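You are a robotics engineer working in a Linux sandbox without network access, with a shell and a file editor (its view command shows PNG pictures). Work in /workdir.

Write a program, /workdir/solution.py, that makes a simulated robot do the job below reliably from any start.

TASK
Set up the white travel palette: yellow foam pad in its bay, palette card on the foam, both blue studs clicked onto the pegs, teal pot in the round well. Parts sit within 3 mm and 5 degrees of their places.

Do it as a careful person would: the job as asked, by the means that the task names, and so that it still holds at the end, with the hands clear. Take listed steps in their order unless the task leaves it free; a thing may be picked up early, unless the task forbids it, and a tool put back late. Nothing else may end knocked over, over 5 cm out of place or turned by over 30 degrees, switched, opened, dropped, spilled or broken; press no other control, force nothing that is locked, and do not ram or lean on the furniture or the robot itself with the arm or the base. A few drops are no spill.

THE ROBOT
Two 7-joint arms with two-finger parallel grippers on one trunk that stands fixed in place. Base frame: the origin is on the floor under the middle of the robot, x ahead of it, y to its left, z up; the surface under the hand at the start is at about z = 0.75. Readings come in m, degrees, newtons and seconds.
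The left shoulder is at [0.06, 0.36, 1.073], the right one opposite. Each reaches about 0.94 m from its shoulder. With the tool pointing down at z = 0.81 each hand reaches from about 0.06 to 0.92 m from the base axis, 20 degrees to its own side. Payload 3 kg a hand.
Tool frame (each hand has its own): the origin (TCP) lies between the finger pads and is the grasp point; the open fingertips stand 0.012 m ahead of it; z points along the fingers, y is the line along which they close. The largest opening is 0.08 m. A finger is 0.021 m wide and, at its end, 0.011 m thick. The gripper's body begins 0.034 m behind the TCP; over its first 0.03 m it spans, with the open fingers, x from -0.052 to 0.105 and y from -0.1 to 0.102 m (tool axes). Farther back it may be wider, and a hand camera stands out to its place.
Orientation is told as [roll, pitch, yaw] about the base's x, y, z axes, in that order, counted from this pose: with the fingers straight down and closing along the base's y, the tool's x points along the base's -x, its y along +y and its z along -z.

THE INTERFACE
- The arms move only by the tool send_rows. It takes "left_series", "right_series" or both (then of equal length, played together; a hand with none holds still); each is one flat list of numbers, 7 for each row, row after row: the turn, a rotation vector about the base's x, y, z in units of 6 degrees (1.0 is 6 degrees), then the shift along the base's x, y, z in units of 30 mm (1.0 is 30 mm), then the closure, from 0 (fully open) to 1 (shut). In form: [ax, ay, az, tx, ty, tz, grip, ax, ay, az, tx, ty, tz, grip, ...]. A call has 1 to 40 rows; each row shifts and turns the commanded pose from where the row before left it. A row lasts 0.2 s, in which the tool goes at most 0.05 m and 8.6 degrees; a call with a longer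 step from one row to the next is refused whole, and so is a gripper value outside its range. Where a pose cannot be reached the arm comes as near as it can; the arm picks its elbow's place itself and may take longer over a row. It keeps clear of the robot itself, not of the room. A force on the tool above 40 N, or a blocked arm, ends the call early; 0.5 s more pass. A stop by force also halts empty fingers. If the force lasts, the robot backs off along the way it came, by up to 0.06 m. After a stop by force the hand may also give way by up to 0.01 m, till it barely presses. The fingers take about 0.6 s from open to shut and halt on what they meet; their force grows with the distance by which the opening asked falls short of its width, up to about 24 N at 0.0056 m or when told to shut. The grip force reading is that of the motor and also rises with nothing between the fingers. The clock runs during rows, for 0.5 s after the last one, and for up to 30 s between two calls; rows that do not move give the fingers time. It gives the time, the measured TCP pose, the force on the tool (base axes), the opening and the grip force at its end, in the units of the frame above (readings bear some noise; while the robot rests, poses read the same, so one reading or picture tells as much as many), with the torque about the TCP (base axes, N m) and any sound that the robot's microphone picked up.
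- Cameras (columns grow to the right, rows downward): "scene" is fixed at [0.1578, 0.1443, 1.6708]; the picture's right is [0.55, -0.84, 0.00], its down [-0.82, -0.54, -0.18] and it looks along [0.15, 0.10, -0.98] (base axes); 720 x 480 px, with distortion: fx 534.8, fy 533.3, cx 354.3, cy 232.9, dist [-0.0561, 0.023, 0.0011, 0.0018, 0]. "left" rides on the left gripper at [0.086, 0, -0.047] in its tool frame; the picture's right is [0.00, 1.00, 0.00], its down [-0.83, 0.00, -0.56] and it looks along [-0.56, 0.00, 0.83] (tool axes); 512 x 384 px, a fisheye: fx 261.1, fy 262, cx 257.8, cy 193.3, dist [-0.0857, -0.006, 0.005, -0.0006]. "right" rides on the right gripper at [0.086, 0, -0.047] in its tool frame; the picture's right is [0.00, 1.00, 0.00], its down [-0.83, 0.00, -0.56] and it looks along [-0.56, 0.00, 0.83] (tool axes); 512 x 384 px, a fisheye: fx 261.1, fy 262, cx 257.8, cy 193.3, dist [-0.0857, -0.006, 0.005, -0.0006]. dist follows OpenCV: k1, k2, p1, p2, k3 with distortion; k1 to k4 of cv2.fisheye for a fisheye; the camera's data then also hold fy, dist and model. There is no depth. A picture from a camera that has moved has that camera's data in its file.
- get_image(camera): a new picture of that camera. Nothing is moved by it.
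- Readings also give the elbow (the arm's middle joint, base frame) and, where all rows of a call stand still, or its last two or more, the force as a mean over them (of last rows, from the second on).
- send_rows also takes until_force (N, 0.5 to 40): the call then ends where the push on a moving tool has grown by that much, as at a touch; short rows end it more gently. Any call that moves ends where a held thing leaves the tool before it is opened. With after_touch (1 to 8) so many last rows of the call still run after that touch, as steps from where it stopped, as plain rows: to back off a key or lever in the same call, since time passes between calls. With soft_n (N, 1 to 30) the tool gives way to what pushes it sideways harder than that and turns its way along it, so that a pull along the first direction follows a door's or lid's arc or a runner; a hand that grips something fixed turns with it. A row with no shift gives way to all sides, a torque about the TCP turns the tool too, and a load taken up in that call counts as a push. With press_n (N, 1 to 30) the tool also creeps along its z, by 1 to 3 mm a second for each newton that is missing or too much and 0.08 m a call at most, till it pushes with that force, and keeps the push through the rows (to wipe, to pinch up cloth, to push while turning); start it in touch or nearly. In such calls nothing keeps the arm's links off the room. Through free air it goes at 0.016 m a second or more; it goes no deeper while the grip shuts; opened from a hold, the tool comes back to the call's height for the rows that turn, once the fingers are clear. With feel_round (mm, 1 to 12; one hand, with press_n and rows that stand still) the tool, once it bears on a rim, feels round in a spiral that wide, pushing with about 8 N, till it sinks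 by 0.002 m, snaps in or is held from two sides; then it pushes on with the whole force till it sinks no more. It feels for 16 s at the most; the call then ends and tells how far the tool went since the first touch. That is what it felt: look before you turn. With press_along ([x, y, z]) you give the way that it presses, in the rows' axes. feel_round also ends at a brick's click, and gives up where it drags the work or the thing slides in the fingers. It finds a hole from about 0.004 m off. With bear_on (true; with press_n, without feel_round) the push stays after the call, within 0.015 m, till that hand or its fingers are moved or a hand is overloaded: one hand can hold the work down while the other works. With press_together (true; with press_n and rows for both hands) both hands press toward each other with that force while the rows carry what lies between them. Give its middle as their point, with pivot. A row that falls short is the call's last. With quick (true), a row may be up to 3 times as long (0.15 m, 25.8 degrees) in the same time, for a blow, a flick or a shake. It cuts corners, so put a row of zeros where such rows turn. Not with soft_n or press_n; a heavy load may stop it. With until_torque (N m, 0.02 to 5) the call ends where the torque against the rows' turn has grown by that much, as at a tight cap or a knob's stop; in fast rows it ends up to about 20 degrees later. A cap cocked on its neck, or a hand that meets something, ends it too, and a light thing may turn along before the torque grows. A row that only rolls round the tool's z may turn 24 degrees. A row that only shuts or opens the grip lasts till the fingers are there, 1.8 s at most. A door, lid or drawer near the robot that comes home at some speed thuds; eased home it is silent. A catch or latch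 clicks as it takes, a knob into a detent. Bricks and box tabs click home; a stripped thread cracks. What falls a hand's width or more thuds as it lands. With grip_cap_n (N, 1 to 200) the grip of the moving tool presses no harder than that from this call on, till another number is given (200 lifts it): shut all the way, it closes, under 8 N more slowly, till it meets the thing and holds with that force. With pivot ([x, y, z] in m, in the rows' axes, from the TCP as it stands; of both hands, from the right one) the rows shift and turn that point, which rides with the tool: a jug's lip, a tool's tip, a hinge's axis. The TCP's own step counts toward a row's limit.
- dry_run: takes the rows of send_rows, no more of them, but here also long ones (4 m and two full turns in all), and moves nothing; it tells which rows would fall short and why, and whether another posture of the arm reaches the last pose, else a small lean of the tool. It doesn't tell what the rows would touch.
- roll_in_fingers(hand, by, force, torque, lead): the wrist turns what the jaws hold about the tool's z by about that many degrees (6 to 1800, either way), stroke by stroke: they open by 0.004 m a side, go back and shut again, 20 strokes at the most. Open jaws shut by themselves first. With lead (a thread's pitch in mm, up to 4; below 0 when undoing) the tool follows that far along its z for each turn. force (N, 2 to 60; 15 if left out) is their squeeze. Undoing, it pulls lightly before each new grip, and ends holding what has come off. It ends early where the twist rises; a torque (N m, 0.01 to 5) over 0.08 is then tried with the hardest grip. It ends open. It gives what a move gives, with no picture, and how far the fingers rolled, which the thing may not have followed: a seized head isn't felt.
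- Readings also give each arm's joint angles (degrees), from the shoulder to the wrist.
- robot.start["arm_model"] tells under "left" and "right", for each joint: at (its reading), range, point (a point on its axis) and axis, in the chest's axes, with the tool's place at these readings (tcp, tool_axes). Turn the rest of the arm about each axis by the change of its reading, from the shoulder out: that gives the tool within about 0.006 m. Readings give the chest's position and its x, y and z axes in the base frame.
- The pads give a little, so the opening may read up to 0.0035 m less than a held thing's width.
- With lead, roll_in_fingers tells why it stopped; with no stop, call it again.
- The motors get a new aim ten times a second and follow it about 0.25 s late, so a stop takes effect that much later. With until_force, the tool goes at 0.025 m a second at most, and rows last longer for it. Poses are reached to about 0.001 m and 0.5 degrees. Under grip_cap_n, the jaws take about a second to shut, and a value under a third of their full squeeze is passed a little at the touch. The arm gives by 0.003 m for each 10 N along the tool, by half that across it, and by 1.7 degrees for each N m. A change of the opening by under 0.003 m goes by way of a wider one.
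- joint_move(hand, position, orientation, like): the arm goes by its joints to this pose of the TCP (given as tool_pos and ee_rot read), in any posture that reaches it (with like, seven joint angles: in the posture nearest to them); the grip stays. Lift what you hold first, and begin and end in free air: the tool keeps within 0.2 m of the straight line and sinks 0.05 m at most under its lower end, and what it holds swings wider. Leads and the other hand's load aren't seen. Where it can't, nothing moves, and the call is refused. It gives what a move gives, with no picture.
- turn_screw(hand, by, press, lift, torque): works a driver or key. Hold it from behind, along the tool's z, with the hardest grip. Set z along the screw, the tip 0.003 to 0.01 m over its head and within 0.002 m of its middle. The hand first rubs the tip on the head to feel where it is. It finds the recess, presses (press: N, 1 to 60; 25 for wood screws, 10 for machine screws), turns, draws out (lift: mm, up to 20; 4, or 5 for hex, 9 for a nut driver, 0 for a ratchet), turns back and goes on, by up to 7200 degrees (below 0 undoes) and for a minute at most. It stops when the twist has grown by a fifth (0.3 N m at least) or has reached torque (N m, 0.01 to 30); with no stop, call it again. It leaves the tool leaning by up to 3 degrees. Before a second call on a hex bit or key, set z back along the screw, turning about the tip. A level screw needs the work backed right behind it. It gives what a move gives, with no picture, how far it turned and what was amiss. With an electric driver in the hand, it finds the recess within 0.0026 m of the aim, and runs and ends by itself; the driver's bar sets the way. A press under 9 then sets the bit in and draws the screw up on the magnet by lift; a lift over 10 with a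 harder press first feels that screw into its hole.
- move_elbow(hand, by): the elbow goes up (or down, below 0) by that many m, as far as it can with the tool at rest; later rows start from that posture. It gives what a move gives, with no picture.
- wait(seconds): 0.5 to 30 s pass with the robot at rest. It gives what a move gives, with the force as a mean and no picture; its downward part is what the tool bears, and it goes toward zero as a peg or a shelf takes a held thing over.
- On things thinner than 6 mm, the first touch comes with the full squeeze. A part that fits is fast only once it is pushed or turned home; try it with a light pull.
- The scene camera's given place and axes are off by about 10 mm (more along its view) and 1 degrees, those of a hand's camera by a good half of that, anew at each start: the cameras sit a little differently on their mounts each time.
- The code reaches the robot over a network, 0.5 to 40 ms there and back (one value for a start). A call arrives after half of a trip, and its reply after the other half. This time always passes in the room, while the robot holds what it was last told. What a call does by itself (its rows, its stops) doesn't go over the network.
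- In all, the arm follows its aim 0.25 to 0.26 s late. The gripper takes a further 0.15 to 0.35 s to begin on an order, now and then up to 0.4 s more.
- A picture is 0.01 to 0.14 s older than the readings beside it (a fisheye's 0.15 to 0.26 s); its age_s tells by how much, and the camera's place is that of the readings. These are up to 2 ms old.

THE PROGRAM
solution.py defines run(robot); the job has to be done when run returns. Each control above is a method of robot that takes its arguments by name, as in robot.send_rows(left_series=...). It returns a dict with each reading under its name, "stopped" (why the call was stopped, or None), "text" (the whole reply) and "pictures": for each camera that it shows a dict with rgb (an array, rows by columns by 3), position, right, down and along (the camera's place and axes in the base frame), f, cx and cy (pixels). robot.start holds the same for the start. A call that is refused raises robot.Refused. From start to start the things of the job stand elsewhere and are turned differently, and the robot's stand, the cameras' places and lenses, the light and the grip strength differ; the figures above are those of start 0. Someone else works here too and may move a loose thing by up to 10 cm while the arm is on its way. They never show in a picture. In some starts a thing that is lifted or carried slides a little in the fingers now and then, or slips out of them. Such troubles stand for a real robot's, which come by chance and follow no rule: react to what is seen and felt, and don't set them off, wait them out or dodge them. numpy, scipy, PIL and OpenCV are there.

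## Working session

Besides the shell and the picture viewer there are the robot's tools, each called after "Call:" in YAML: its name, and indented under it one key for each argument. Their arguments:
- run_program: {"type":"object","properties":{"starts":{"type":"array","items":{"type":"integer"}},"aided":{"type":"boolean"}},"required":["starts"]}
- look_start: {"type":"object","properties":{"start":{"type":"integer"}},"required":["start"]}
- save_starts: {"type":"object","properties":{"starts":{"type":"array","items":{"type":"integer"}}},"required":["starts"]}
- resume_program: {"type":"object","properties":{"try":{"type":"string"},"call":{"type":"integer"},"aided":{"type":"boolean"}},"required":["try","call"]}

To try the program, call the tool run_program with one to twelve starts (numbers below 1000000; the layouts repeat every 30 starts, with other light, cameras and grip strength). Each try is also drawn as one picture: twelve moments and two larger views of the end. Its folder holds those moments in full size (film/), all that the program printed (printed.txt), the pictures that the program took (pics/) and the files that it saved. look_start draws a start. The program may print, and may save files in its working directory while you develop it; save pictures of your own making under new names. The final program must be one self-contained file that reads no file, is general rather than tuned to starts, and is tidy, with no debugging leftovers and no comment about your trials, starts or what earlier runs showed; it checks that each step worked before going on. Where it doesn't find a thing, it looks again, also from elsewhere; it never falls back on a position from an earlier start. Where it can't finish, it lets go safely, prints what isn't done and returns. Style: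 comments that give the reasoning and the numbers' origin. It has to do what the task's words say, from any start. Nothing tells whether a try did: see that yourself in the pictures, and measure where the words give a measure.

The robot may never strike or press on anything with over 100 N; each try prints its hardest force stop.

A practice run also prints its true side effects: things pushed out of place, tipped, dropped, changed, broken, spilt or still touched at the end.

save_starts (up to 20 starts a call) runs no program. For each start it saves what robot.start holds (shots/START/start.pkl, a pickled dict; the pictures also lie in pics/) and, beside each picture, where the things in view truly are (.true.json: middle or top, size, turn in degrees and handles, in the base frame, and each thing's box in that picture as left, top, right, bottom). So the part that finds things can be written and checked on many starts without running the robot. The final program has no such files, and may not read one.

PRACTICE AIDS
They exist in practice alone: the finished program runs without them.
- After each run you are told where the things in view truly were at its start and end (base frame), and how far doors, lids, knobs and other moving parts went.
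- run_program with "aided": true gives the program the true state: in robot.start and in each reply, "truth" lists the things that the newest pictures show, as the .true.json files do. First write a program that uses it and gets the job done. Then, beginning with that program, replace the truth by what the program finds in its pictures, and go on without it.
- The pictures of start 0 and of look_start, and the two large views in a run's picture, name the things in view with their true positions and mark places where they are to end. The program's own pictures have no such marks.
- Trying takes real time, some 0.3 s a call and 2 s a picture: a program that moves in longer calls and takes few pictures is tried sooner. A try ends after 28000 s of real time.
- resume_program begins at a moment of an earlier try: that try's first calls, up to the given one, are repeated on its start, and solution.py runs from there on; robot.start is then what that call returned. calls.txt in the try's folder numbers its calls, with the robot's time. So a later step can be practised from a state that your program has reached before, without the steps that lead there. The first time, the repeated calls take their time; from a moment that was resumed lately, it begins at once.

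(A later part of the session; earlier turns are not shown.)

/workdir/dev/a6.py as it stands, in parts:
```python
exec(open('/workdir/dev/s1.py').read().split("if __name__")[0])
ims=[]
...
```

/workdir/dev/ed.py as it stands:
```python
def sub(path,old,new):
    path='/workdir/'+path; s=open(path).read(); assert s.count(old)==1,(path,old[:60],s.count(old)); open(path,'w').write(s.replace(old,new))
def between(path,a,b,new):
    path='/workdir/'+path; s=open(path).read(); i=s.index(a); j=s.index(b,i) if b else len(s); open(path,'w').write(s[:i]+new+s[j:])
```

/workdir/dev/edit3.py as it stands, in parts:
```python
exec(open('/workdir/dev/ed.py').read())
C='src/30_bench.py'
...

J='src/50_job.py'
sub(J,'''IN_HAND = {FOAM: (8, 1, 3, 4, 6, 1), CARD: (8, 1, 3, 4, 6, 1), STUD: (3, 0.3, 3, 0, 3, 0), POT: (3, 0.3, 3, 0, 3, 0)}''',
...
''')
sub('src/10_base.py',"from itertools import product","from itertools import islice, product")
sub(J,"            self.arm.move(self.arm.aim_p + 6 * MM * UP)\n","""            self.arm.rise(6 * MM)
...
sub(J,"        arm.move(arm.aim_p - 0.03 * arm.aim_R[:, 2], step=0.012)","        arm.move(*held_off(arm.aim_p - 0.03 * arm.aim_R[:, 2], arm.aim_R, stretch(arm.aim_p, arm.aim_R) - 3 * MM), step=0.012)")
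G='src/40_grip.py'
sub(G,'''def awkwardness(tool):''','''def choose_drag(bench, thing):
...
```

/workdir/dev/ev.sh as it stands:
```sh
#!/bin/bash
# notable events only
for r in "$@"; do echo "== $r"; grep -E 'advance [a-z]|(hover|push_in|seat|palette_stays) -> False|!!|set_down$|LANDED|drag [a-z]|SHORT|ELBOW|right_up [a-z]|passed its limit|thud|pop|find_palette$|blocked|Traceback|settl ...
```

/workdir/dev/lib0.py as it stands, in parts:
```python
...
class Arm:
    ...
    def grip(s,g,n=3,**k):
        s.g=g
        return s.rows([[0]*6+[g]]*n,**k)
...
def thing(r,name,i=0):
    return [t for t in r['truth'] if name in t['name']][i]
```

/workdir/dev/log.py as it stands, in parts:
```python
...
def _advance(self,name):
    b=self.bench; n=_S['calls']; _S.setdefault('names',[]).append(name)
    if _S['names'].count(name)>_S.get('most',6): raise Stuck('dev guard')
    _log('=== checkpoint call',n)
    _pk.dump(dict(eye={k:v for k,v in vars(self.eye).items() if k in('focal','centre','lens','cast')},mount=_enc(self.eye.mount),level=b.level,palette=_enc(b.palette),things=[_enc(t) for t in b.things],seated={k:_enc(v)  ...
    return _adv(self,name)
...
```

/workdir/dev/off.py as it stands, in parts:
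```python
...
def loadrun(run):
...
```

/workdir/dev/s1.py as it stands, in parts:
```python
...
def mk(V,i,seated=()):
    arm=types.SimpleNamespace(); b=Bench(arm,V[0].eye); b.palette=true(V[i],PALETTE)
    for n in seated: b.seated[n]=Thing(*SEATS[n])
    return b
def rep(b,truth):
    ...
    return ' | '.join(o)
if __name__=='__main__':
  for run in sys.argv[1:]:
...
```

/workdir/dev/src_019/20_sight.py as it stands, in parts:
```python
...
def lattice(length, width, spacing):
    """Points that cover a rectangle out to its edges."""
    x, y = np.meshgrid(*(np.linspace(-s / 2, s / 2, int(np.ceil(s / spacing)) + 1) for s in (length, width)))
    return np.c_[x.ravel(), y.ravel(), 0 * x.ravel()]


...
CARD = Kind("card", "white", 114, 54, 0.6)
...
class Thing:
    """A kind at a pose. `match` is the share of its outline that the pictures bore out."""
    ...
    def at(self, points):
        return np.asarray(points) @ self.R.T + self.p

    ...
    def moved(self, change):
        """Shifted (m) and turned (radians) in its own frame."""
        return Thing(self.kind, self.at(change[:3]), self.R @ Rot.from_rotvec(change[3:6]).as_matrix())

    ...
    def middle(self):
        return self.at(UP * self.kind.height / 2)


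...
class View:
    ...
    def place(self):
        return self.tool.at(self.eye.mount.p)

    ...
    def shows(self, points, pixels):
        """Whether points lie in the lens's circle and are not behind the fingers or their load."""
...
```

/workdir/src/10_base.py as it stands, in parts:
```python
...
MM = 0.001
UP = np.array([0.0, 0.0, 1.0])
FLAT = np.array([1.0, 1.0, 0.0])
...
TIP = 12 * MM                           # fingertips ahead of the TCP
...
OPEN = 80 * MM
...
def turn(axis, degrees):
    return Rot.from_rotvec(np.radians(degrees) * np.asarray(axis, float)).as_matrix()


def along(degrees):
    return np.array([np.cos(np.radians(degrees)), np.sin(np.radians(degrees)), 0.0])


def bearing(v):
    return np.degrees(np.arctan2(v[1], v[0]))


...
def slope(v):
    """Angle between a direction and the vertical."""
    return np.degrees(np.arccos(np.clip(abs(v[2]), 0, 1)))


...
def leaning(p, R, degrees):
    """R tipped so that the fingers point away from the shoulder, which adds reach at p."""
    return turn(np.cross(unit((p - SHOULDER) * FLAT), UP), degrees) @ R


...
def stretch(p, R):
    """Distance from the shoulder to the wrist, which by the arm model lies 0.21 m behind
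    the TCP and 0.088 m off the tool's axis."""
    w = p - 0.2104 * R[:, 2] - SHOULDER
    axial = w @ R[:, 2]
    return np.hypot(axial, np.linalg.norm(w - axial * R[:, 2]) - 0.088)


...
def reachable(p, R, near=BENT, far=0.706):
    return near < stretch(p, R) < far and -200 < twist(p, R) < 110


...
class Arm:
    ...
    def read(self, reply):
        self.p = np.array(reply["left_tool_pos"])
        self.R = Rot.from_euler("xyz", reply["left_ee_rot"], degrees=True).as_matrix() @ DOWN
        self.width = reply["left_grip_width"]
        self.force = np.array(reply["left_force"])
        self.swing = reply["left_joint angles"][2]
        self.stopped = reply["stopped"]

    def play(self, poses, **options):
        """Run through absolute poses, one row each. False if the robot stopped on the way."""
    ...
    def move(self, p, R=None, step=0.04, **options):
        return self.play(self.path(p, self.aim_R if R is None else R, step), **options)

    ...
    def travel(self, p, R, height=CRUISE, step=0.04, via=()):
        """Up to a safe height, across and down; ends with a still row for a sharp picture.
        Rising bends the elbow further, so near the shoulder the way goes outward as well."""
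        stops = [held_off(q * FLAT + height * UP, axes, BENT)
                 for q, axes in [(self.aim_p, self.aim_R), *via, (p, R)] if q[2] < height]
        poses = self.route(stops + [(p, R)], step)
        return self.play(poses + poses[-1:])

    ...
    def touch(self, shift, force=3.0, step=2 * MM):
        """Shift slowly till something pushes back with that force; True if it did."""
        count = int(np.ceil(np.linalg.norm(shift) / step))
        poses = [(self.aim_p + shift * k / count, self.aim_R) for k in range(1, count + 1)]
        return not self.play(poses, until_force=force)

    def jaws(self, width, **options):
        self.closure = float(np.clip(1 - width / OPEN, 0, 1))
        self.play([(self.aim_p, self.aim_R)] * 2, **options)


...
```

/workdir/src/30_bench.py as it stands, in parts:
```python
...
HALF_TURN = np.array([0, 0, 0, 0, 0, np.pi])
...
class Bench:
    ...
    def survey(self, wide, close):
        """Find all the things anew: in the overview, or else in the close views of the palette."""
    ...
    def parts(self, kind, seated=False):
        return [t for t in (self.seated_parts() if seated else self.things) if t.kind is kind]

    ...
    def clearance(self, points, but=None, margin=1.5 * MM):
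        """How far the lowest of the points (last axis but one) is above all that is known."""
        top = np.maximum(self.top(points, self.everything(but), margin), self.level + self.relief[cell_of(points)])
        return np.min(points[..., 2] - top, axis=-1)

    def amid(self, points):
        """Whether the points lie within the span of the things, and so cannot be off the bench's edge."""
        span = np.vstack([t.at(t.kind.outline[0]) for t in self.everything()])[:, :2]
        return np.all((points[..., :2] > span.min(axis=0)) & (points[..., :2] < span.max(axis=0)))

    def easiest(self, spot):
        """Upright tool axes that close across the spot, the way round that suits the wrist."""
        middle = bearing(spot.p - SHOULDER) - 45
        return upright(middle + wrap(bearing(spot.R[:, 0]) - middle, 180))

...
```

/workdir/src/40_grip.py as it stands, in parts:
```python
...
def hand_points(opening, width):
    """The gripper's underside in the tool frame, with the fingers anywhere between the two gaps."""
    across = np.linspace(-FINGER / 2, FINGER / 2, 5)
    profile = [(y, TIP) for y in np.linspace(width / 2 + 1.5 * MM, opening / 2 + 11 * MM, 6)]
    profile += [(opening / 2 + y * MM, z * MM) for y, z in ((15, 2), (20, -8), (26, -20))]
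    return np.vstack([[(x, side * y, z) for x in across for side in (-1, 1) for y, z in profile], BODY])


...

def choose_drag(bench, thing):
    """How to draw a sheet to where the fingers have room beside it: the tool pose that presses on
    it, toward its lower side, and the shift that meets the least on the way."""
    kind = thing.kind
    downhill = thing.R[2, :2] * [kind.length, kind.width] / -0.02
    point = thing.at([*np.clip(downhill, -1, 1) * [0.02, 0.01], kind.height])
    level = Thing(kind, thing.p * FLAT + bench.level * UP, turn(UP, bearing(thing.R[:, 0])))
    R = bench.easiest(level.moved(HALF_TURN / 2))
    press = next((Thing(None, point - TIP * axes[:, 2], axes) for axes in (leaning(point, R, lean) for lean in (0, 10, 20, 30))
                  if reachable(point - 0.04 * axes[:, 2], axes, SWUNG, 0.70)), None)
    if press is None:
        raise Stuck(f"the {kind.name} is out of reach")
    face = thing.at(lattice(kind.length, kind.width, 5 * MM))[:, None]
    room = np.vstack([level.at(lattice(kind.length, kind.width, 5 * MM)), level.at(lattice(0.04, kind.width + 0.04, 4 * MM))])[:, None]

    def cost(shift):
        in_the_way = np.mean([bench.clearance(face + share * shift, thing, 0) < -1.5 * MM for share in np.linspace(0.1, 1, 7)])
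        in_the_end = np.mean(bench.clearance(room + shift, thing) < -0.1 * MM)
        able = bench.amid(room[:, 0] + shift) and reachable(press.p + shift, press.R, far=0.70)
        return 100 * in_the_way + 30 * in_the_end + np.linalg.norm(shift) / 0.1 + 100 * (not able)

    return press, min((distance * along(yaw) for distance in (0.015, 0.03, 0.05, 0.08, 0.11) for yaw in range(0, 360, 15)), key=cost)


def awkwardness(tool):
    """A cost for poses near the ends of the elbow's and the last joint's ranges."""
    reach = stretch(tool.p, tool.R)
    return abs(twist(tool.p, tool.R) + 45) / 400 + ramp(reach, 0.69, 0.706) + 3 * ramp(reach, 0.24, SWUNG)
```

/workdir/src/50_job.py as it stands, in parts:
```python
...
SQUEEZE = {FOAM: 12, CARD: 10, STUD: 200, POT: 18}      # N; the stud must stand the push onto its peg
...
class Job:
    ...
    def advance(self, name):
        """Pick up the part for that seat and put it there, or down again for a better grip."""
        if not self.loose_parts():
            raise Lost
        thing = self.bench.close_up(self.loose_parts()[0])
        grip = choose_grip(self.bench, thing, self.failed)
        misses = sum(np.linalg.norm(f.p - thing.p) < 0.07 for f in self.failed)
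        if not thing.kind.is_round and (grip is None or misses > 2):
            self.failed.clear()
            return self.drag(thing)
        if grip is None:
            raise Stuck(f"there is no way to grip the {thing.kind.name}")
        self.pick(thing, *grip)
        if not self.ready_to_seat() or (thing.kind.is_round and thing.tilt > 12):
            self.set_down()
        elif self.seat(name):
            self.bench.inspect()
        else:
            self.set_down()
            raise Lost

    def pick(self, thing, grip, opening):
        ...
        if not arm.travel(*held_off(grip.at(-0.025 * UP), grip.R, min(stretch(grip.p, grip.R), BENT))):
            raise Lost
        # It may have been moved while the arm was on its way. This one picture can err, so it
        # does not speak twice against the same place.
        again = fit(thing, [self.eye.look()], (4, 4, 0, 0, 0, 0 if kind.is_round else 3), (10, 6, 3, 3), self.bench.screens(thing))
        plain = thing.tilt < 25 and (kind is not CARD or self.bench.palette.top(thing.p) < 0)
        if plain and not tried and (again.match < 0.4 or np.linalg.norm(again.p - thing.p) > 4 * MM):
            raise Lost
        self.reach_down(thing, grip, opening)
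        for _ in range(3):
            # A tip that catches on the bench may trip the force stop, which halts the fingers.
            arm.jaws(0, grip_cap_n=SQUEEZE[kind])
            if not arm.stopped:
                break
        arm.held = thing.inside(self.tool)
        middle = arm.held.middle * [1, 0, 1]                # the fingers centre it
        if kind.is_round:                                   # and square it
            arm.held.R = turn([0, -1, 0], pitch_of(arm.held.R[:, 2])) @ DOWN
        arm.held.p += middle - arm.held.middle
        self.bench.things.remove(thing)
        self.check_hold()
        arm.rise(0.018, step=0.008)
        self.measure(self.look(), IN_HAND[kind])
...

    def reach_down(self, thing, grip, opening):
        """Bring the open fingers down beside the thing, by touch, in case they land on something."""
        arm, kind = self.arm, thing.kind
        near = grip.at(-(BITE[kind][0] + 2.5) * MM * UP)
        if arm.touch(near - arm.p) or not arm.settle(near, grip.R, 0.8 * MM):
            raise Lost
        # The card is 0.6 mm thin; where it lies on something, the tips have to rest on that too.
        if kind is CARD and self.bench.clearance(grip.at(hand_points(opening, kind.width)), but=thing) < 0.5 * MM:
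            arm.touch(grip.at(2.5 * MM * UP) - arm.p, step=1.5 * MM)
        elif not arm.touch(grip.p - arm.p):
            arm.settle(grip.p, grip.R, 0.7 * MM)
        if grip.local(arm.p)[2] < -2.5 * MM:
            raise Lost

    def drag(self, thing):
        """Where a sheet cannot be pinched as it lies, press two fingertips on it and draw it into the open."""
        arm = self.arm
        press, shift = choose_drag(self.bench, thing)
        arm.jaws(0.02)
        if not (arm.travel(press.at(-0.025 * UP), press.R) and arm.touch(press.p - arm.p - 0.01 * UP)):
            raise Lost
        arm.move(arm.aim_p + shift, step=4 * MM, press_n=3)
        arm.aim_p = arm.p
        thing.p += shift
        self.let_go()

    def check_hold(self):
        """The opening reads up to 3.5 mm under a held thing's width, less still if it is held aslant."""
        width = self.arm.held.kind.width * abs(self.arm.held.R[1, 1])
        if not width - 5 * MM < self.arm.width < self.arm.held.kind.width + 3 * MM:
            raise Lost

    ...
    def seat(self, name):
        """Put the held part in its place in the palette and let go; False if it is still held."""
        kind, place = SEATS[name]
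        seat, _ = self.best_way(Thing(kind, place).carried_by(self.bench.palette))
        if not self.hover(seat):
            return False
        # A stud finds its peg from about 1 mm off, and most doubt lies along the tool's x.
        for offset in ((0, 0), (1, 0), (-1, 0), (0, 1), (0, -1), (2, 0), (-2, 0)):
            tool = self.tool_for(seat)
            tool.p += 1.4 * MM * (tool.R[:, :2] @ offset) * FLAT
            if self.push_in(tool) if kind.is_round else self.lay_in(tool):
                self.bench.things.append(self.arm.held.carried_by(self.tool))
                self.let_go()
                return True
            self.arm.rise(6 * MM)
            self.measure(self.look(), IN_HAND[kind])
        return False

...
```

Call:
run_program:
  starts: [122,65,68,103,97]
  aided: true

```text
start 122: the program ran to its end; ended at 324 s after 234 calls; force stops 2, the hardest at 40 N; side effects: none; picture: runs/025_start122/film.png
truly, at the start (base frame, m): travel palette middle [0.598, 0.113, 0.761], turned -108.0 degrees; yellow foam pad middle [0.686, 0.392, 0.767], turned -45.0 degrees; palette card middle [0.74, 0.293, 0.75], turned 88.0 degrees; teal water pot middle [0.652, -0.04, 0.765], turned -63.0 degrees; blue press stud middle [0.637, 0.425, 0.757], turned 3.0 degrees; blue press stud middle [0.706, 0.015, 0.757], turned -67.0 degrees; round battlement middle [0.44, 0.578, 0.749], turned 0.0 degrees; pad rest middle [0.65, 0.342, 0.757], turned -90.0 degrees; model barrel middle [0.828, -0.062, 0.77], turned -90.0 degrees; model altar middle [0.865, 0.04, 0.766], turned -118.0 degrees; blue capped turret middle [0.364, 0.64, 0.761], turned 0.0 degrees; short castle wall middle [0.442, 0.678, 0.761], turned 94.0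 degrees; model crate middle [0.85, -0.135, 0.767], turned -78.0 degrees; work mat middle [0.895, -0.04, 0.751], turned -90.0 degrees; model wall middle [0.925, -0.038, 0.77], turned -66.0 degrees; model tower middle [0.955, 0.055, 0.788], turned -90.0 degrees
truly, at the end (base frame, m): travel palette middle [0.598, 0.113, 0.761], turned -108.0 degrees; yellow foam pad middle [0.686, 0.392, 0.767], turned -45.0 degrees; palette card middle [0.74, 0.293, 0.75], turned 88.0 degrees; teal water pot middle [0.652, -0.04, 0.765], turned -63.0 degrees; blue press stud middle [0.637, 0.425, 0.757], turned 3.0 degrees; blue press stud middle [0.706, 0.015, 0.757], turned -67.0 degrees; pad rest middle [0.65, 0.342, 0.757], turned -90.0 degrees; palette lid middle [0.9, 0.315, 0.756], turned -89.0 degrees; model altar middle [0.865, 0.04, 0.766], turned -118.0 degrees; top desk drawer unit drawer middle [0.698, 0.26, 0.537], slid to 0.0 (shut 0.0, open 0.315); model tower middle [0.955, 0.055, 0.788], turned -90.0 degrees; model barrel middle [0.828, -0.062, 0.77], turned -90.0 degrees; work mat middle [0.895, -0.04, 0.751], turned -90.0 degrees; model wall middle [0.925, -0.038, 0.77], turned -66.0 degrees; second desk drawer unit drawer middle [0.698, 0.26, 0.441], slid to 0.0 (shut 0.0, open 0.315); round battlement middle [0.44, 0.578, 0.749], turned 0.0 degrees
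truly, parts that move: top desk drawer unit drawer slides from 0 (shut) to 315 (open) mm: 0 at the start, 0 to 0 on the way, 0 at the end; second desk drawer unit drawer slides from 0 (shut) to 315 (open) mm: 0 at the start, 0 to 0 on the way, 0 at the end
pictures 17 robot s 323.7 real s 311

start 65: the program ran to its end; ended at 354 s after 268 calls; force stops 0; side effects: none; picture: runs/025_start65/film.png
truly, at the start (base frame, m): travel palette middle [0.62, 0.176, 0.761], turned -90.0 degrees; yellow foam pad middle [0.597, 0.431, 0.753], turned -174.0 degrees; palette card middle [0.787, 0.368, 0.757], turned -112.0 degrees; teal water pot middle [0.679, -0.068, 0.765], turned -32.0 degrees; blue press stud middle [0.727, 0.249, 0.757], turned 44.0 degrees; blue press stud middle [0.77, 0.15, 0.757], turned 169.0 degrees; round battlement middle [0.44, 0.578, 0.749], turned 0.0 degrees; model barrel middle [0.828, -0.062, 0.77], turned -90.0 degrees; blue capped turret middle [0.364, 0.64, 0.761], turned 0.0 degrees; model crate middle [0.85, -0.135, 0.767], turned -78.0 degrees; model altar middle [0.865, 0.04, 0.766], turned -118.0 degrees; pad rest middle [0.65, 0.342, 0.757], turned -90.0 degrees; short castle wall middle [0.442, 0.678, 0.761], turned 94.0 degrees; work mat middle [0.895, -0.04, 0.751], turned -90.0 degrees; model wall middle [0.925, -0.038, 0.77], turned -66.0 degrees; gate pier middle [0.368, 0.71, 0.767], turned 7.0 degrees
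truly, at the end (base frame, m): travel palette middle [0.59, 0.087, 0.761], turned -91.0 degrees; yellow foam pad middle [0.597, 0.431, 0.753], turned -174.0 degrees; palette card middle [0.786, 0.368, 0.757], turned -112.0 degrees; teal water pot middle [0.679, -0.068, 0.765], turned -32.0 degrees; blue press stud middle [0.727, 0.249, 0.757], turned 44.0 degrees; blue press stud middle [0.77, 0.15, 0.757], turned 169.0 degrees; pad rest middle [0.65, 0.342, 0.757], turned -90.0 degrees; palette lid middle [0.946, 0.297, 0.756], turned -83.0 degrees; top desk drawer unit drawer middle [0.698, 0.26, 0.537], slid to 0.0 (shut 0.0, open 0.315); model altar middle [0.865, 0.04, 0.766], turned -118.0 degrees; model tower middle [0.955, 0.055, 0.788], turned -90.0 degrees; round battlement middle [0.44, 0.578, 0.749], turned 0.0 degrees; second desk drawer unit drawer middle [0.698, 0.26, 0.441], slid to 0.0 (shut 0.0, open 0.315); work mat middle [0.895, -0.04, 0.751], turned -90.0 degrees; model wall middle [0.925, -0.038, 0.77], turned -66.0 degrees; model barrel middle [0.828, -0.062, 0.77], turned -90.0 degrees
truly, parts that move: top desk drawer unit drawer slides from 0 (shut) to 315 (open) mm: 0 at the start, 0 to 0 on the way, 0 at the end; second desk drawer unit drawer slides from 0 (shut) to 315 (open) mm: 0 at the start, 0 to 0 on the way, 0 at the end
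pictures 25 robot s 354.0 real s 346

start 68: the program ran to its end; ended at 310 s after 224 calls; force stops 1, the hardest at 40 N; side effects: none; picture: runs/025_start68/film.png
truly, at the start (base frame, m): travel palette middle [0.624, 0.167, 0.761], turned -88.0 degrees; yellow foam pad middle [0.811, 0.372, 0.761], turned -85.0 degrees; palette card middle [0.736, 0.142, 0.75], turned -119.0 degrees; teal water pot middle [0.578, -0.03, 0.765], turned -168.0 degrees; blue press stud middle [0.54, 0.241, 0.757], turned -32.0 degrees; blue press stud middle [0.745, 0.263, 0.757], turned 160.0 degrees; round battlement middle [0.44, 0.578, 0.749], turned 0.0 degrees; pad rest middle [0.65, 0.342, 0.757], turned -90.0 degrees; blue capped turret middle [0.364, 0.64, 0.761], turned 0.0 degrees; short castle wall middle [0.442, 0.678, 0.761], turned 94.0 degrees; gate pier middle [0.368, 0.71, 0.767], turned 7.0 degrees; model barrel middle [0.828, -0.062, 0.77], turned -90.0 degrees; castle base middle [0.19, 0.645, 0.752], turned 0.0 degrees
truly, at the end (base frame, m): travel palette middle [0.624, 0.167, 0.761], turned -88.0 degrees; yellow foam pad middle [0.811, 0.372, 0.761], turned -85.0 degrees; palette card middle [0.735, 0.143, 0.75], turned -119.0 degrees; teal water pot middle [0.578, -0.03, 0.765], turned -168.0 degrees; blue press stud middle [0.54, 0.241, 0.757], turned -32.0 degrees; blue press stud middle [0.745, 0.263, 0.757], turned 160.0 degrees; model altar middle [0.865, 0.04, 0.766], turned -118.0 degrees; pad rest middle [0.65, 0.342, 0.757], turned -90.0 degrees; model barrel middle [0.828, -0.062, 0.77], turned -90.0 degrees; model tower middle [0.955, 0.055, 0.788], turned -90.0 degrees; work mat middle [0.895,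 -0.04, 0.751], turned -90.0 degrees; model wall middle [0.925, -0.038, 0.77], turned -66.0 degrees; palette lid middle [0.94, 0.315, 0.756], turned -83.0 degrees; top desk drawer unit drawer middle [0.698, 0.26, 0.537], slid to 0.0 (shut 0.0, open 0.315); second desk drawer unit drawer middle [0.698, 0.26, 0.441], slid to 0.0 (shut 0.0, open 0.315)
truly, parts that move: top desk drawer unit drawer slides from 0 (shut) to 315 (open) mm: 0 at the start, 0 to 0 on the way, 0 at the end; second desk drawer unit drawer slides from 0 (shut) to 315 (open) mm: 0 at the start, 0 to 0 on the way, 0 at the end
pictures 14 robot s 309.6 real s 308

start 103: the program ran to its end; ended at 304 s after 163 calls; force stops 0; side effects: none; picture: runs/025_start103/film.png
truly, at the start (base frame, m): travel palette middle [0.656, 0.145, 0.761], turned -90.0 degrees; yellow foam pad middle [0.776, 0.279, 0.761], turned -107.0 degrees; palette card middle [0.841, 0.141, 0.759], turned 2.0 degrees; teal water pot middle [0.601, 0.31, 0.765], turned -155.0 degrees; blue press stud middle [0.572, 0.062, 0.757], turned 124.0 degrees; blue press stud middle [0.731, -0.025, 0.757], turned 63.0 degrees; model barrel middle [0.878, -0.062, 0.77], turned -90.0 degrees; model crate middle [0.9, -0.135, 0.767], turned -78.0 degrees; pad rest middle [0.7, 0.342, 0.757], turned -90.0 degrees; bottle cap middle [0.895, -0.315, 0.808], turned -82.0 degrees; model altar middle [0.915, 0.04, 0.766], turned -118.0 degrees; round battlement middle [0.49, 0.578, 0.749], turned 0.0 degrees; light flesh paint bottle middle [0.895, -0.315, 0.784], turned -82.0 degrees; work mat middle [0.945, -0.04, 0.751], turned -90.0 degrees
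truly, at the end (base frame, m): travel palette middle [0.656, 0.145, 0.761], turned -90.0 degrees; yellow foam pad middle [0.776, 0.279, 0.761], turned -107.0 degrees; palette card middle [0.846, 0.132, 0.758], turned 1.0 degrees; teal water pot middle [0.601, 0.31, 0.765], turned -155.0 degrees; blue press stud middle [0.572, 0.062, 0.757], turned 124.0 degrees; blue press stud middle [0.731, -0.025, 0.757], turned 63.0 degrees; model altar middle [0.915, 0.04, 0.766], turned -118.0 degrees; model barrel middle [0.878, -0.062, 0.77], turned -90.0 degrees; model tower middle [1.005, 0.055, 0.788], turned -90.0 degrees; work mat middle [0.945, -0.04, 0.751], turned -90.0 degrees; pad rest middle [0.7, 0.342, 0.757], turned -90.0 degrees; palette lid middle [0.953, 0.306, 0.756], turned -88.0 degrees; model wall middle [0.975, -0.038, 0.77], turned -66.0 degrees; top desk drawer unit drawer middle [0.748, 0.26, 0.537], slid to 0.0 (shut 0.0, open 0.315); second desk drawer unit drawer middle [0.748, 0.26, 0.441], slid to 0.0 (shut 0.0, open 0.315)
truly, parts that move: top desk drawer unit drawer slides from 0 (shut) to 315 (open) mm: 0 at the start, 0 to 0 on the way, 0 at the end; second desk drawer unit drawer slides from 0 (shut) to 315 (open) mm: 0 at the start, 0 to 0 on the way, 0 at the end
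pictures 23 robot s 304.1 real s 297

start 97: the program ran to its end; ended at 356 s after 247 calls; force stops 0; side effects: none; picture: runs/025_start97/film.png
truly, at the start (base frame, m): travel palette middle [0.697, 0.094, 0.761], turned -98.0 degrees; yellow foam pad middle [0.767, 0.313, 0.767], turned -176.0 degrees; palette card middle [0.799, 0.393, 0.758], turned -69.0 degrees; teal water pot middle [0.785, 0.119, 0.765], turned 112.0 degrees; blue press stud middle [0.691, 0.24, 0.757], turned 98.0 degrees; blue press stud middle [0.831, 0.013, 0.757], turned -137.0 degrees; pad rest middle [0.715, 0.347, 0.757], turned -89.0 degrees; round battlement middle [0.54, 0.578, 0.749], turned 0.0 degrees; blue capped turret middle [0.464, 0.64, 0.761], turned 0.0 degrees; short castle wall middle [0.542, 0.678, 0.761], turned 94.0 degrees
truly, at the end (base frame, m): travel palette middle [0.697, 0.094, 0.761], turned -98.0 degrees; yellow foam pad middle [0.768, 0.314, 0.767], turned -176.0 degrees; palette card middle [0.803, 0.4, 0.75], turned -72.0 degrees; teal water pot middle [0.785, 0.119, 0.765], turned 112.0 degrees; blue press stud middle [0.691, 0.24, 0.757], turned 98.0 degrees; blue press stud middle [0.831, 0.013, 0.757], turned -137.0 degrees; pad rest middle [0.715, 0.347, 0.757], turned -89.0 degrees; palette lid middle [1.0, 0.315, 0.756], turned -89.0 degrees; top desk drawer unit drawer middle [0.798, 0.26, 0.537], slid to 0.0 (shut 0.0, open 0.315); round battlement middle [0.54, 0.578, 0.749], turned 0.0 degrees; model altar middle [0.965, 0.04, 0.766], turned -118.0 degrees; model tower middle [1.055, 0.055, 0.788], turned -90.0 degrees; short castle wall middle [0.542, 0.678, 0.761], turned 94.0 degrees; second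 desk drawer unit drawer middle [0.798, 0.26, 0.441], slid to 0.0 (shut 0.0, open 0.315); blue capped turret middle [0.464, 0.64, 0.761], turned 0.0 degrees
truly, parts that move: top desk drawer unit drawer slides from 0 (shut) to 315 (open) mm: 0 at the start, 0 to 0 on the way, 0 at the end; second desk drawer unit drawer slides from 0 (shut) to 315 (open) mm: 0 at the start, 0 to 0 on the way, 0 at the end; third desk drawer unit drawer slides from 0 (shut) to 315 (open) mm: 0 at the start, 0 to 0 on the way, 0 at the end
pictures 19 robot s 356.1 real s 347
```

```bash
cd /workdir && for s in 122 65 68 103 97; do echo == $s; grep -E '^card|lost|no grip' runs/025_start$s/res.txt | cut -c1-170; grep -E '^n[0-9]' runs/025_start$s/res.txt | awk '{printf "%s%s:%s%s ", $1,$2,$6,(/FAIL/?(/force/?"!STOP":"!("$9","$11")"):"")} END {print ""}'; done
```

```text
== 122
card card[740.  292.9 750.7] y88.1 p0.0 r-0.0 m0.99 ERR[-0.  -0.1  1. ] 0.1 | tool[739.7 284.9 761.9] yaw -92 lean 0.0 st 0.604 roll 0.0 pitch 0.0
card card[740.6 293.1 750.3] y88.0 p0.0 r-0.1 m1.00 ERR[-0.4  0.1  0.6] -0.0 | tool[740.3 285.1 761.9] yaw -92 lean 0.0 st 0.605 roll -0.0 pitch 0.0
n0u3:w53.5 n2u3:w53.4 n0u6:w50.6!(0.0,0.0) n2u6:w53.2 n0u3:w53.5 n2u3:w53.6 n0u6:w53.5 n2u6:w53.6 n0u3:w53.7 n2u3:w53.3 n0u6:w53.3 n2u6:w53.6 n0u3:w53.2 n2u3:w53.4 n0u6:w53.5 n2u6:w53.4 n0u3:w53.4 n2u3:w60.1!STOP n0u6:w53.4 n2u6:w53.5 n0u3:w53.3 n2u3:w63.4!STOP n0u6:w53.5 n2u6:w53.5 
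== 65
card card[786.7 368.1 756.9] y68.3 p3.7 r-6.4 m1.00 ERR[-0.4  0.1  0.2] 0.3 | tool[782.3 360.5 766.8] yaw -112 lean 6.4 st 0.622 roll 6.4 pitch 0.0
n0u3:w53.3 n2u3:w53.4 n0u6:w53.4 n2u6:w53.4 n0u3:w53.6 n2u3:w53.3 n0u6:w53.4 n2u6:w53.7 n0u3:w53.4 n2u3:w53.6 n0u6:w53.4 n2u6:w53.6 n0u3:w53.1 n2u3:w53.6 n0u6:w53.6 n2u6:w53.6 n0u3:w53.3 n2u3:w53.7 n0u6:w53.6 n2u6:w53.4 n0u3:w53.3 n2u3:w53.2 n0u6:w53.7 n2u6:w53.4 
== 68
card card[735.6 141.8 749.9] y61.0 p-0.0 r0.0 m1.00 ERR[-0.4 -0.2  0.2] 0.0 | tool[735.6 141.8 761.9] yaw -119 lean 0.0 st 0.630 roll -0.0 pitch -0.0
n0u3:w53.7 n2u3:w53.6 n0u6:w53.6 n2u6:w58.1!STOP n0u3:w53.2 n2u3:w53.6 n0u6:w53.6 n2u6:w53.2 n0u3:w53.5 n2u3:w53.6 n0u6:w53.2 n2u6:w53.6 n0u3:w53.5 n2u3:w53.5 n0u6:w53.5 n2u6:w53.5 n0u3:w53.6 n2u3:w53.6 n0u6:w53.4 n2u6:w53.4 n0u3:w53.5 n2u3:w53.6 n0u6:w53.4 n2u6:w53.4 
== 103
card card[840.7 140.9 760.1] y2.0 p1.5 r18.9 m0.91 ERR[-0.3 -0.2  1.3] 0.0 | tool[832.6 140.  766.4] yaw 2 lean 12.2 st 0.691 roll 4.0 pitch -11.5
card card[840.7 138.1 759.4] y1.9 p0.0 r20.9 m0.82 ERR[-0.3 -0.   0.7] -0.1 | tool[828.7 137.5 765.1] yaw 2 lean 25.0 st 0.653 roll -0.0 pitch -25.0
card card[840.2 136.3 758.6] y0.6 p-0.0 r19.2 m0.89 ERR[0.2 0.2 0.9] -0.4 | tool[828.2 136.  764.1] yaw 1 lean 15.0 st 0.675 roll -0.0 pitch -15.0
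card card[842.5 134.6 759.3] y0.5 p0.2 r15.3 m0.80 ERR[-0.5  0.5  1.6] -0.5 | tool[798.5 134.  762.8] yaw 1 lean 0.4 st 0.691 roll 0.3 pitch -0.2
n0u3:w48.8!(0.0,0.0) n2u3:w49.2!(0.0,0.0) n0u6:w46.8!(0.0,0.0) n2u6:w46.8!(0.0,0.0) n0u3:w47.6!(0.0,0.0) n2u3:w48.5!(0.0,0.0) n0u6:w51.0 n2u6:w51.0 n0u3:w49.0!(0.0,0.0) n2u3:w47.6!(0.0,0.0) n0u6:w51.2 n2u6:w45.9!(0.0,0.0) n0u3:w49.1!(0.0,0.0) n2u3:w53.5!(0.0,0.0) n0u6:w47.3!(0.0,0.0) 
== 97
card card[799.  392.6 757.9] y111.2 p1.0 r14.3 m0.99 ERR[ 0.1 -0.4  0.1] 0.2 | tool[789.  418.7 762.3] yaw -69 lean 1.0 st 0.652 roll 0.0 pitch 1.0
card card[804.1 395.  750.6] y107.9 p0.1 r-0.6 m0.99 ERR[0.1 0.  0.9] -0.1 | tool[810.2 376.  762.1] yaw -72 lean 0.0 st 0.670 roll -0.0 pitch -0.0
n0u3:w51.1!(0.0,0.0) n2u3:w53.5 n0u6:w53.6 n2u6:w53.3 n0u3:w51.5!(0.0,0.0) n2u3:w53.5 n0u6:w53.9 n2u6:w53.8 n0u3:w53.3 n2u3:w53.6 n0u6:w53.7 n2u6:w53.1 n0u3:w53.3 n2u3:w53.4 n0u6:w53.5 n2u6:w53.7 n0u3:w53.4 n2u3:w53.1 n0u6:w53.4 n2u6:w53.5 n0u3:w53.4 n2u3:w53.4 n0u6:w53.4 n2u6:w53.4 
```

```bash
cd /workdir
cat > dev/edit4.py <<'E'
exec(open('/workdir/dev/ed.py').read())
J='src/50_job.py'
sub(J,'''        self.reach_down(thing, grip, opening)
        for _ in range(3):
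            # A tip that catches on the bench may trip the force stop, which halts the fingers.
            arm.jaws(0, grip_cap_n=SQUEEZE[kind])
            if not arm.stopped:
                break
''','''        self.pinch(thing, grip, opening)
''')
sub(J,'''    def reach_down(self''','''    def pinch(self, thing, grip, opening):
        """Close the fingers on the thing. Now and then a tip rides over the card's thin edge,
        so they first go just 4 mm past its width: if they get there, it has not been swept
        aside and they can try again. A leaning card is better swept off its prop."""
        arm, kind = self.arm, thing.kind
        for _ in range(4):
            self.reach_down(thing, grip, opening)
            if kind is CARD and abs(grip.R[:, 1] @ thing.R[:, 2]) < np.sin(np.radians(6)):
                arm.jaws(CARD.width - 4 * MM, grip_cap_n=SQUEEZE[kind])
            if not arm.stopped and arm.width > kind.width - 1.5 * MM:
                arm.jaws(0, grip_cap_n=SQUEEZE[kind])
                if not arm.stopped:     # a tip that catches on the bench may trip the force stop
                    return
            arm.jaws(opening)
            arm.move(arm.aim_p - 5 * MM * arm.aim_R[:, 2])
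        raise Lost

    def reach_down(self''')
sub(J,'''            if not arm.stopped and arm.width > kind.width - 1.5 * MM:
                arm.jaws(0, grip_cap_n=SQUEEZE[kind])
                if not arm.stopped:     # a tip that catches on the bench may trip the force stop
                    return
''','''            if arm.width > kind.width - 1.5 * MM and arm.jaws(0, grip_cap_n=SQUEEZE[kind]):
                return
''')
sub('src/10_base.py','''    def jaws(self, width, **options):
        self.closure = float(np.clip(1 - width / OPEN, 0, 1))
        self.play(''','''    def jaws(self, width, **options):
        """False if a tip caught on something and tripped the force stop."""
        self.closure = float(np.clip(1 - width / OPEN, 0, 1))
        return self.play(''')
sub(J,"misses > 2):","misses > 3):")
sub(J,"            return self.drag(thing)\n","            self.drag(thing)\n            raise Lost\n")
between(J,'    def drag(self','    def check_hold','''    def drag(self, thing):
        """Where a sheet cannot be pinched as it lies, press two fingertips on it and draw it into the open."""
        arm = self.arm
        press, stroke = choose_drag(self.bench, thing)
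        arm.jaws(0.02)
        if arm.travel(press.at(-0.025 * UP), press.R) and arm.touch(press.p - arm.p - 0.01 * UP):
            arm.move(arm.aim_p + stroke, step=4 * MM, press_n=3)
            arm.aim_p = arm.p

''')
sub(J,'''        for offset in ((0, 0), (1, 0),''','''        # The first miss may also come from a part that has slid, which the next picture shows.
        for offset in ((0, 0), (0, 0), (1, 0),''')
G='src/40_grip.py'
between(G,'def choose_drag','def awkwardness','''def choose_drag(bench, thing):
    """How to draw a sheet to where the fingers have room beside it: the tool pose that presses
    on it, and the stroke. The card follows only 0.6 of that, so the tips start at its trailing side."""
    kind = thing.kind
    level = Thing(kind, thing.p * FLAT + bench.level * UP, turn(UP, bearing(thing.R[:, 0])))
    square = bench.easiest(level.moved(HALF_TURN / 2))
    R = next((R for R in (leaning(thing.p, square, lean) for lean in (0, 10, 20)) if stretch(thing.p - 0.05 * R[:, 2], R) < 0.68),
             leaning(thing.p, square, 30))
    face, hand = lattice(kind.length, kind.width, 5 * MM), hand_points(0.02, 0.02)[:, None]
    room = level.at(np.vstack([face, lattice(0.04, kind.width + 0.04, 4 * MM)]))[:, None]
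    flat = thing.middle[2] - bench.level < kind.height / 2 + 2 * MM

    def way(shift):
        start = np.clip(-shift @ thing.R, [-0.03, -0.012, 0], [0.03, 0.012, 0]) * flat
        press = Thing(None, thing.at(start + UP * kind.height) - TIP * R[:, 2], R)
        stroke = shift / (0.6 if kind is CARD else 0.9)
        in_the_way = np.mean([bench.clearance(thing.at(face)[:, None] + share * shift, thing, 0) < -1.5 * MM for share in np.linspace(0.1, 1, 7)])
        in_the_end = np.mean(bench.clearance(room + shift, thing) < -0.1 * MM)
        bumps = np.mean([bench.clearance(press.at(hand) + share * stroke, thing) < -5 * MM for share in (0, 0.5, 1)])
        able = bench.amid(room[:, 0] + shift) and reachable(press.p + stroke, R)
        return 100 * in_the_way + 30 * in_the_end + 300 * bumps + 100 * (not able) + np.linalg.norm(shift) / 0.1, press, stroke

    # What a sheet is propped on may come along, and that must stay within 5 cm of its place.
    distances = (0.015, 0.03, 0.05, 0.08) if flat else (0.015,)
    return min((way(distance * along(yaw)) for distance in distances for yaw in range(0, 360, 15)), key=lambda w: w[0])[1:]


''')
E
python3 dev/edit4.py && dev/build.sh dev/log.py && N=150 python3 dev/smoke.py 019_start93 | tail -3; dev/lg.sh ../../tmp/smoke | grep -E 'advance|!!|pinch' | head -20;  python3 - <<'E'
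exec(open('/workdir/dev/s1.py').read().split("if __name__")[0])
for run,k in (('019_start92',-6),):
    V=loadrun(run); tags=[v.tag for v in V]; print(len(V),tags[-14:])
    wide=V[-9:-3]; b=mk(V,len(V)-11); b.survey(wide,V[-12:-9]); print(run,rep(b,wide))
    for t in b.parts(CARD):
        t0=time.time(); p,s=choose_drag(b,t); print('  ',t.kind.name,t.p*1000,'press',p.p*1000,round(slope(p.R[:,2])),'stroke',s*1000,round(time.time()-t0,1))
E
```

```text
Not done: foam pad in its bay, card on the foam, stud on the inner peg, pot in the well (dev guard).
pictures 82 robot s 237.19999999999507 real s 37
[56.0] advance foam pad in its bay
[56.0] !! Lost in advance 
[76.8] advance foam pad in its bay
[91.0] pinch foam pad[871.6 176.3 761.2] y101.5 p-0.1 r-7.2 m0.95 ERR[-0.8 0.2 0.2] 0.5 tool[862.8 211.3 774.5] yaw -79 lean 8.8 st 0.706 67.0
[111.4] advance foam pad in its bay
[118.8] !! Lost in close_up 
[139.2] advance foam pad in its bay
[153.4] pinch foam pad[871.6 176.3 761.2] y101.5 p-0.1 r-7.2 m0.95 ERR[-0.8 0.2 0.2] 0.5 tool[862.8 211.3 774.5] yaw -79 lean 8.8 st 0.706 67.0
[173.8] advance foam pad in its bay
[181.2] !! Lost in close_up 
[201.6] advance foam pad in its bay
[215.8] pinch foam pad[871.6 176.3 761.2] y101.5 p-0.1 r-7.2 m0.95 ERR[-0.8 0.2 0.2] 0.5 tool[862.8 211.3 774.5] yaw -79 lean 8.8 st 0.706 67.0
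36 ['views', 'pick', 'views', 'views', 'views', 'views', 'views', 'views', 'views', 'views', 'views', 'views', 'views', 'views']
019_start92 foam m0.75 e5.9 t7/0 | card m1.00 e0.5 | stud m0.93 e0.3 | stud m0.91 e0.5 | pot m0.83 e2.0 t8/0 | pad  m0.77 e0.5 | lid m0.65 e0.5
   card [756.4  292.08 750.06] press [769.36 318.13 762.61] 0 stroke [-25.  -43.3   0. ] 1.5
```

```bash
cd /workdir && python3 - <<'E'
exec(open('/workdir/dev/ed.py').read())
J='src/50_job.py'
between(J,'''        arm, kind = self.arm, thing.kind
        for _ in range(4):''','''            arm.jaws(opening)
            arm.move(arm.aim_p - 5''','''        arm, kind = self.arm, thing.kind
        wary = kind is CARD and abs(grip.R[:, 1] @ thing.R[:, 2]) < np.sin(np.radians(6))
        for _ in range(4):
            self.reach_down(thing, grip, opening)
            caught = not wary or (arm.jaws(kind.width - 4 * MM, grip_cap_n=SQUEEZE[kind]) and arm.width > kind.width - 1.5 * MM)
            if caught and arm.jaws(0, grip_cap_n=SQUEEZE[kind]):
                return
''')
sub('dev/ev.sh',"|drag [a-z]|","| drag [a-z]|")
sub('dev/log.py',"_S.get('most',6)","_S.get('most',8)")
E
dev/build.sh dev/log.py && cp -r src dev/src_026
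```

```text
(no output)
```

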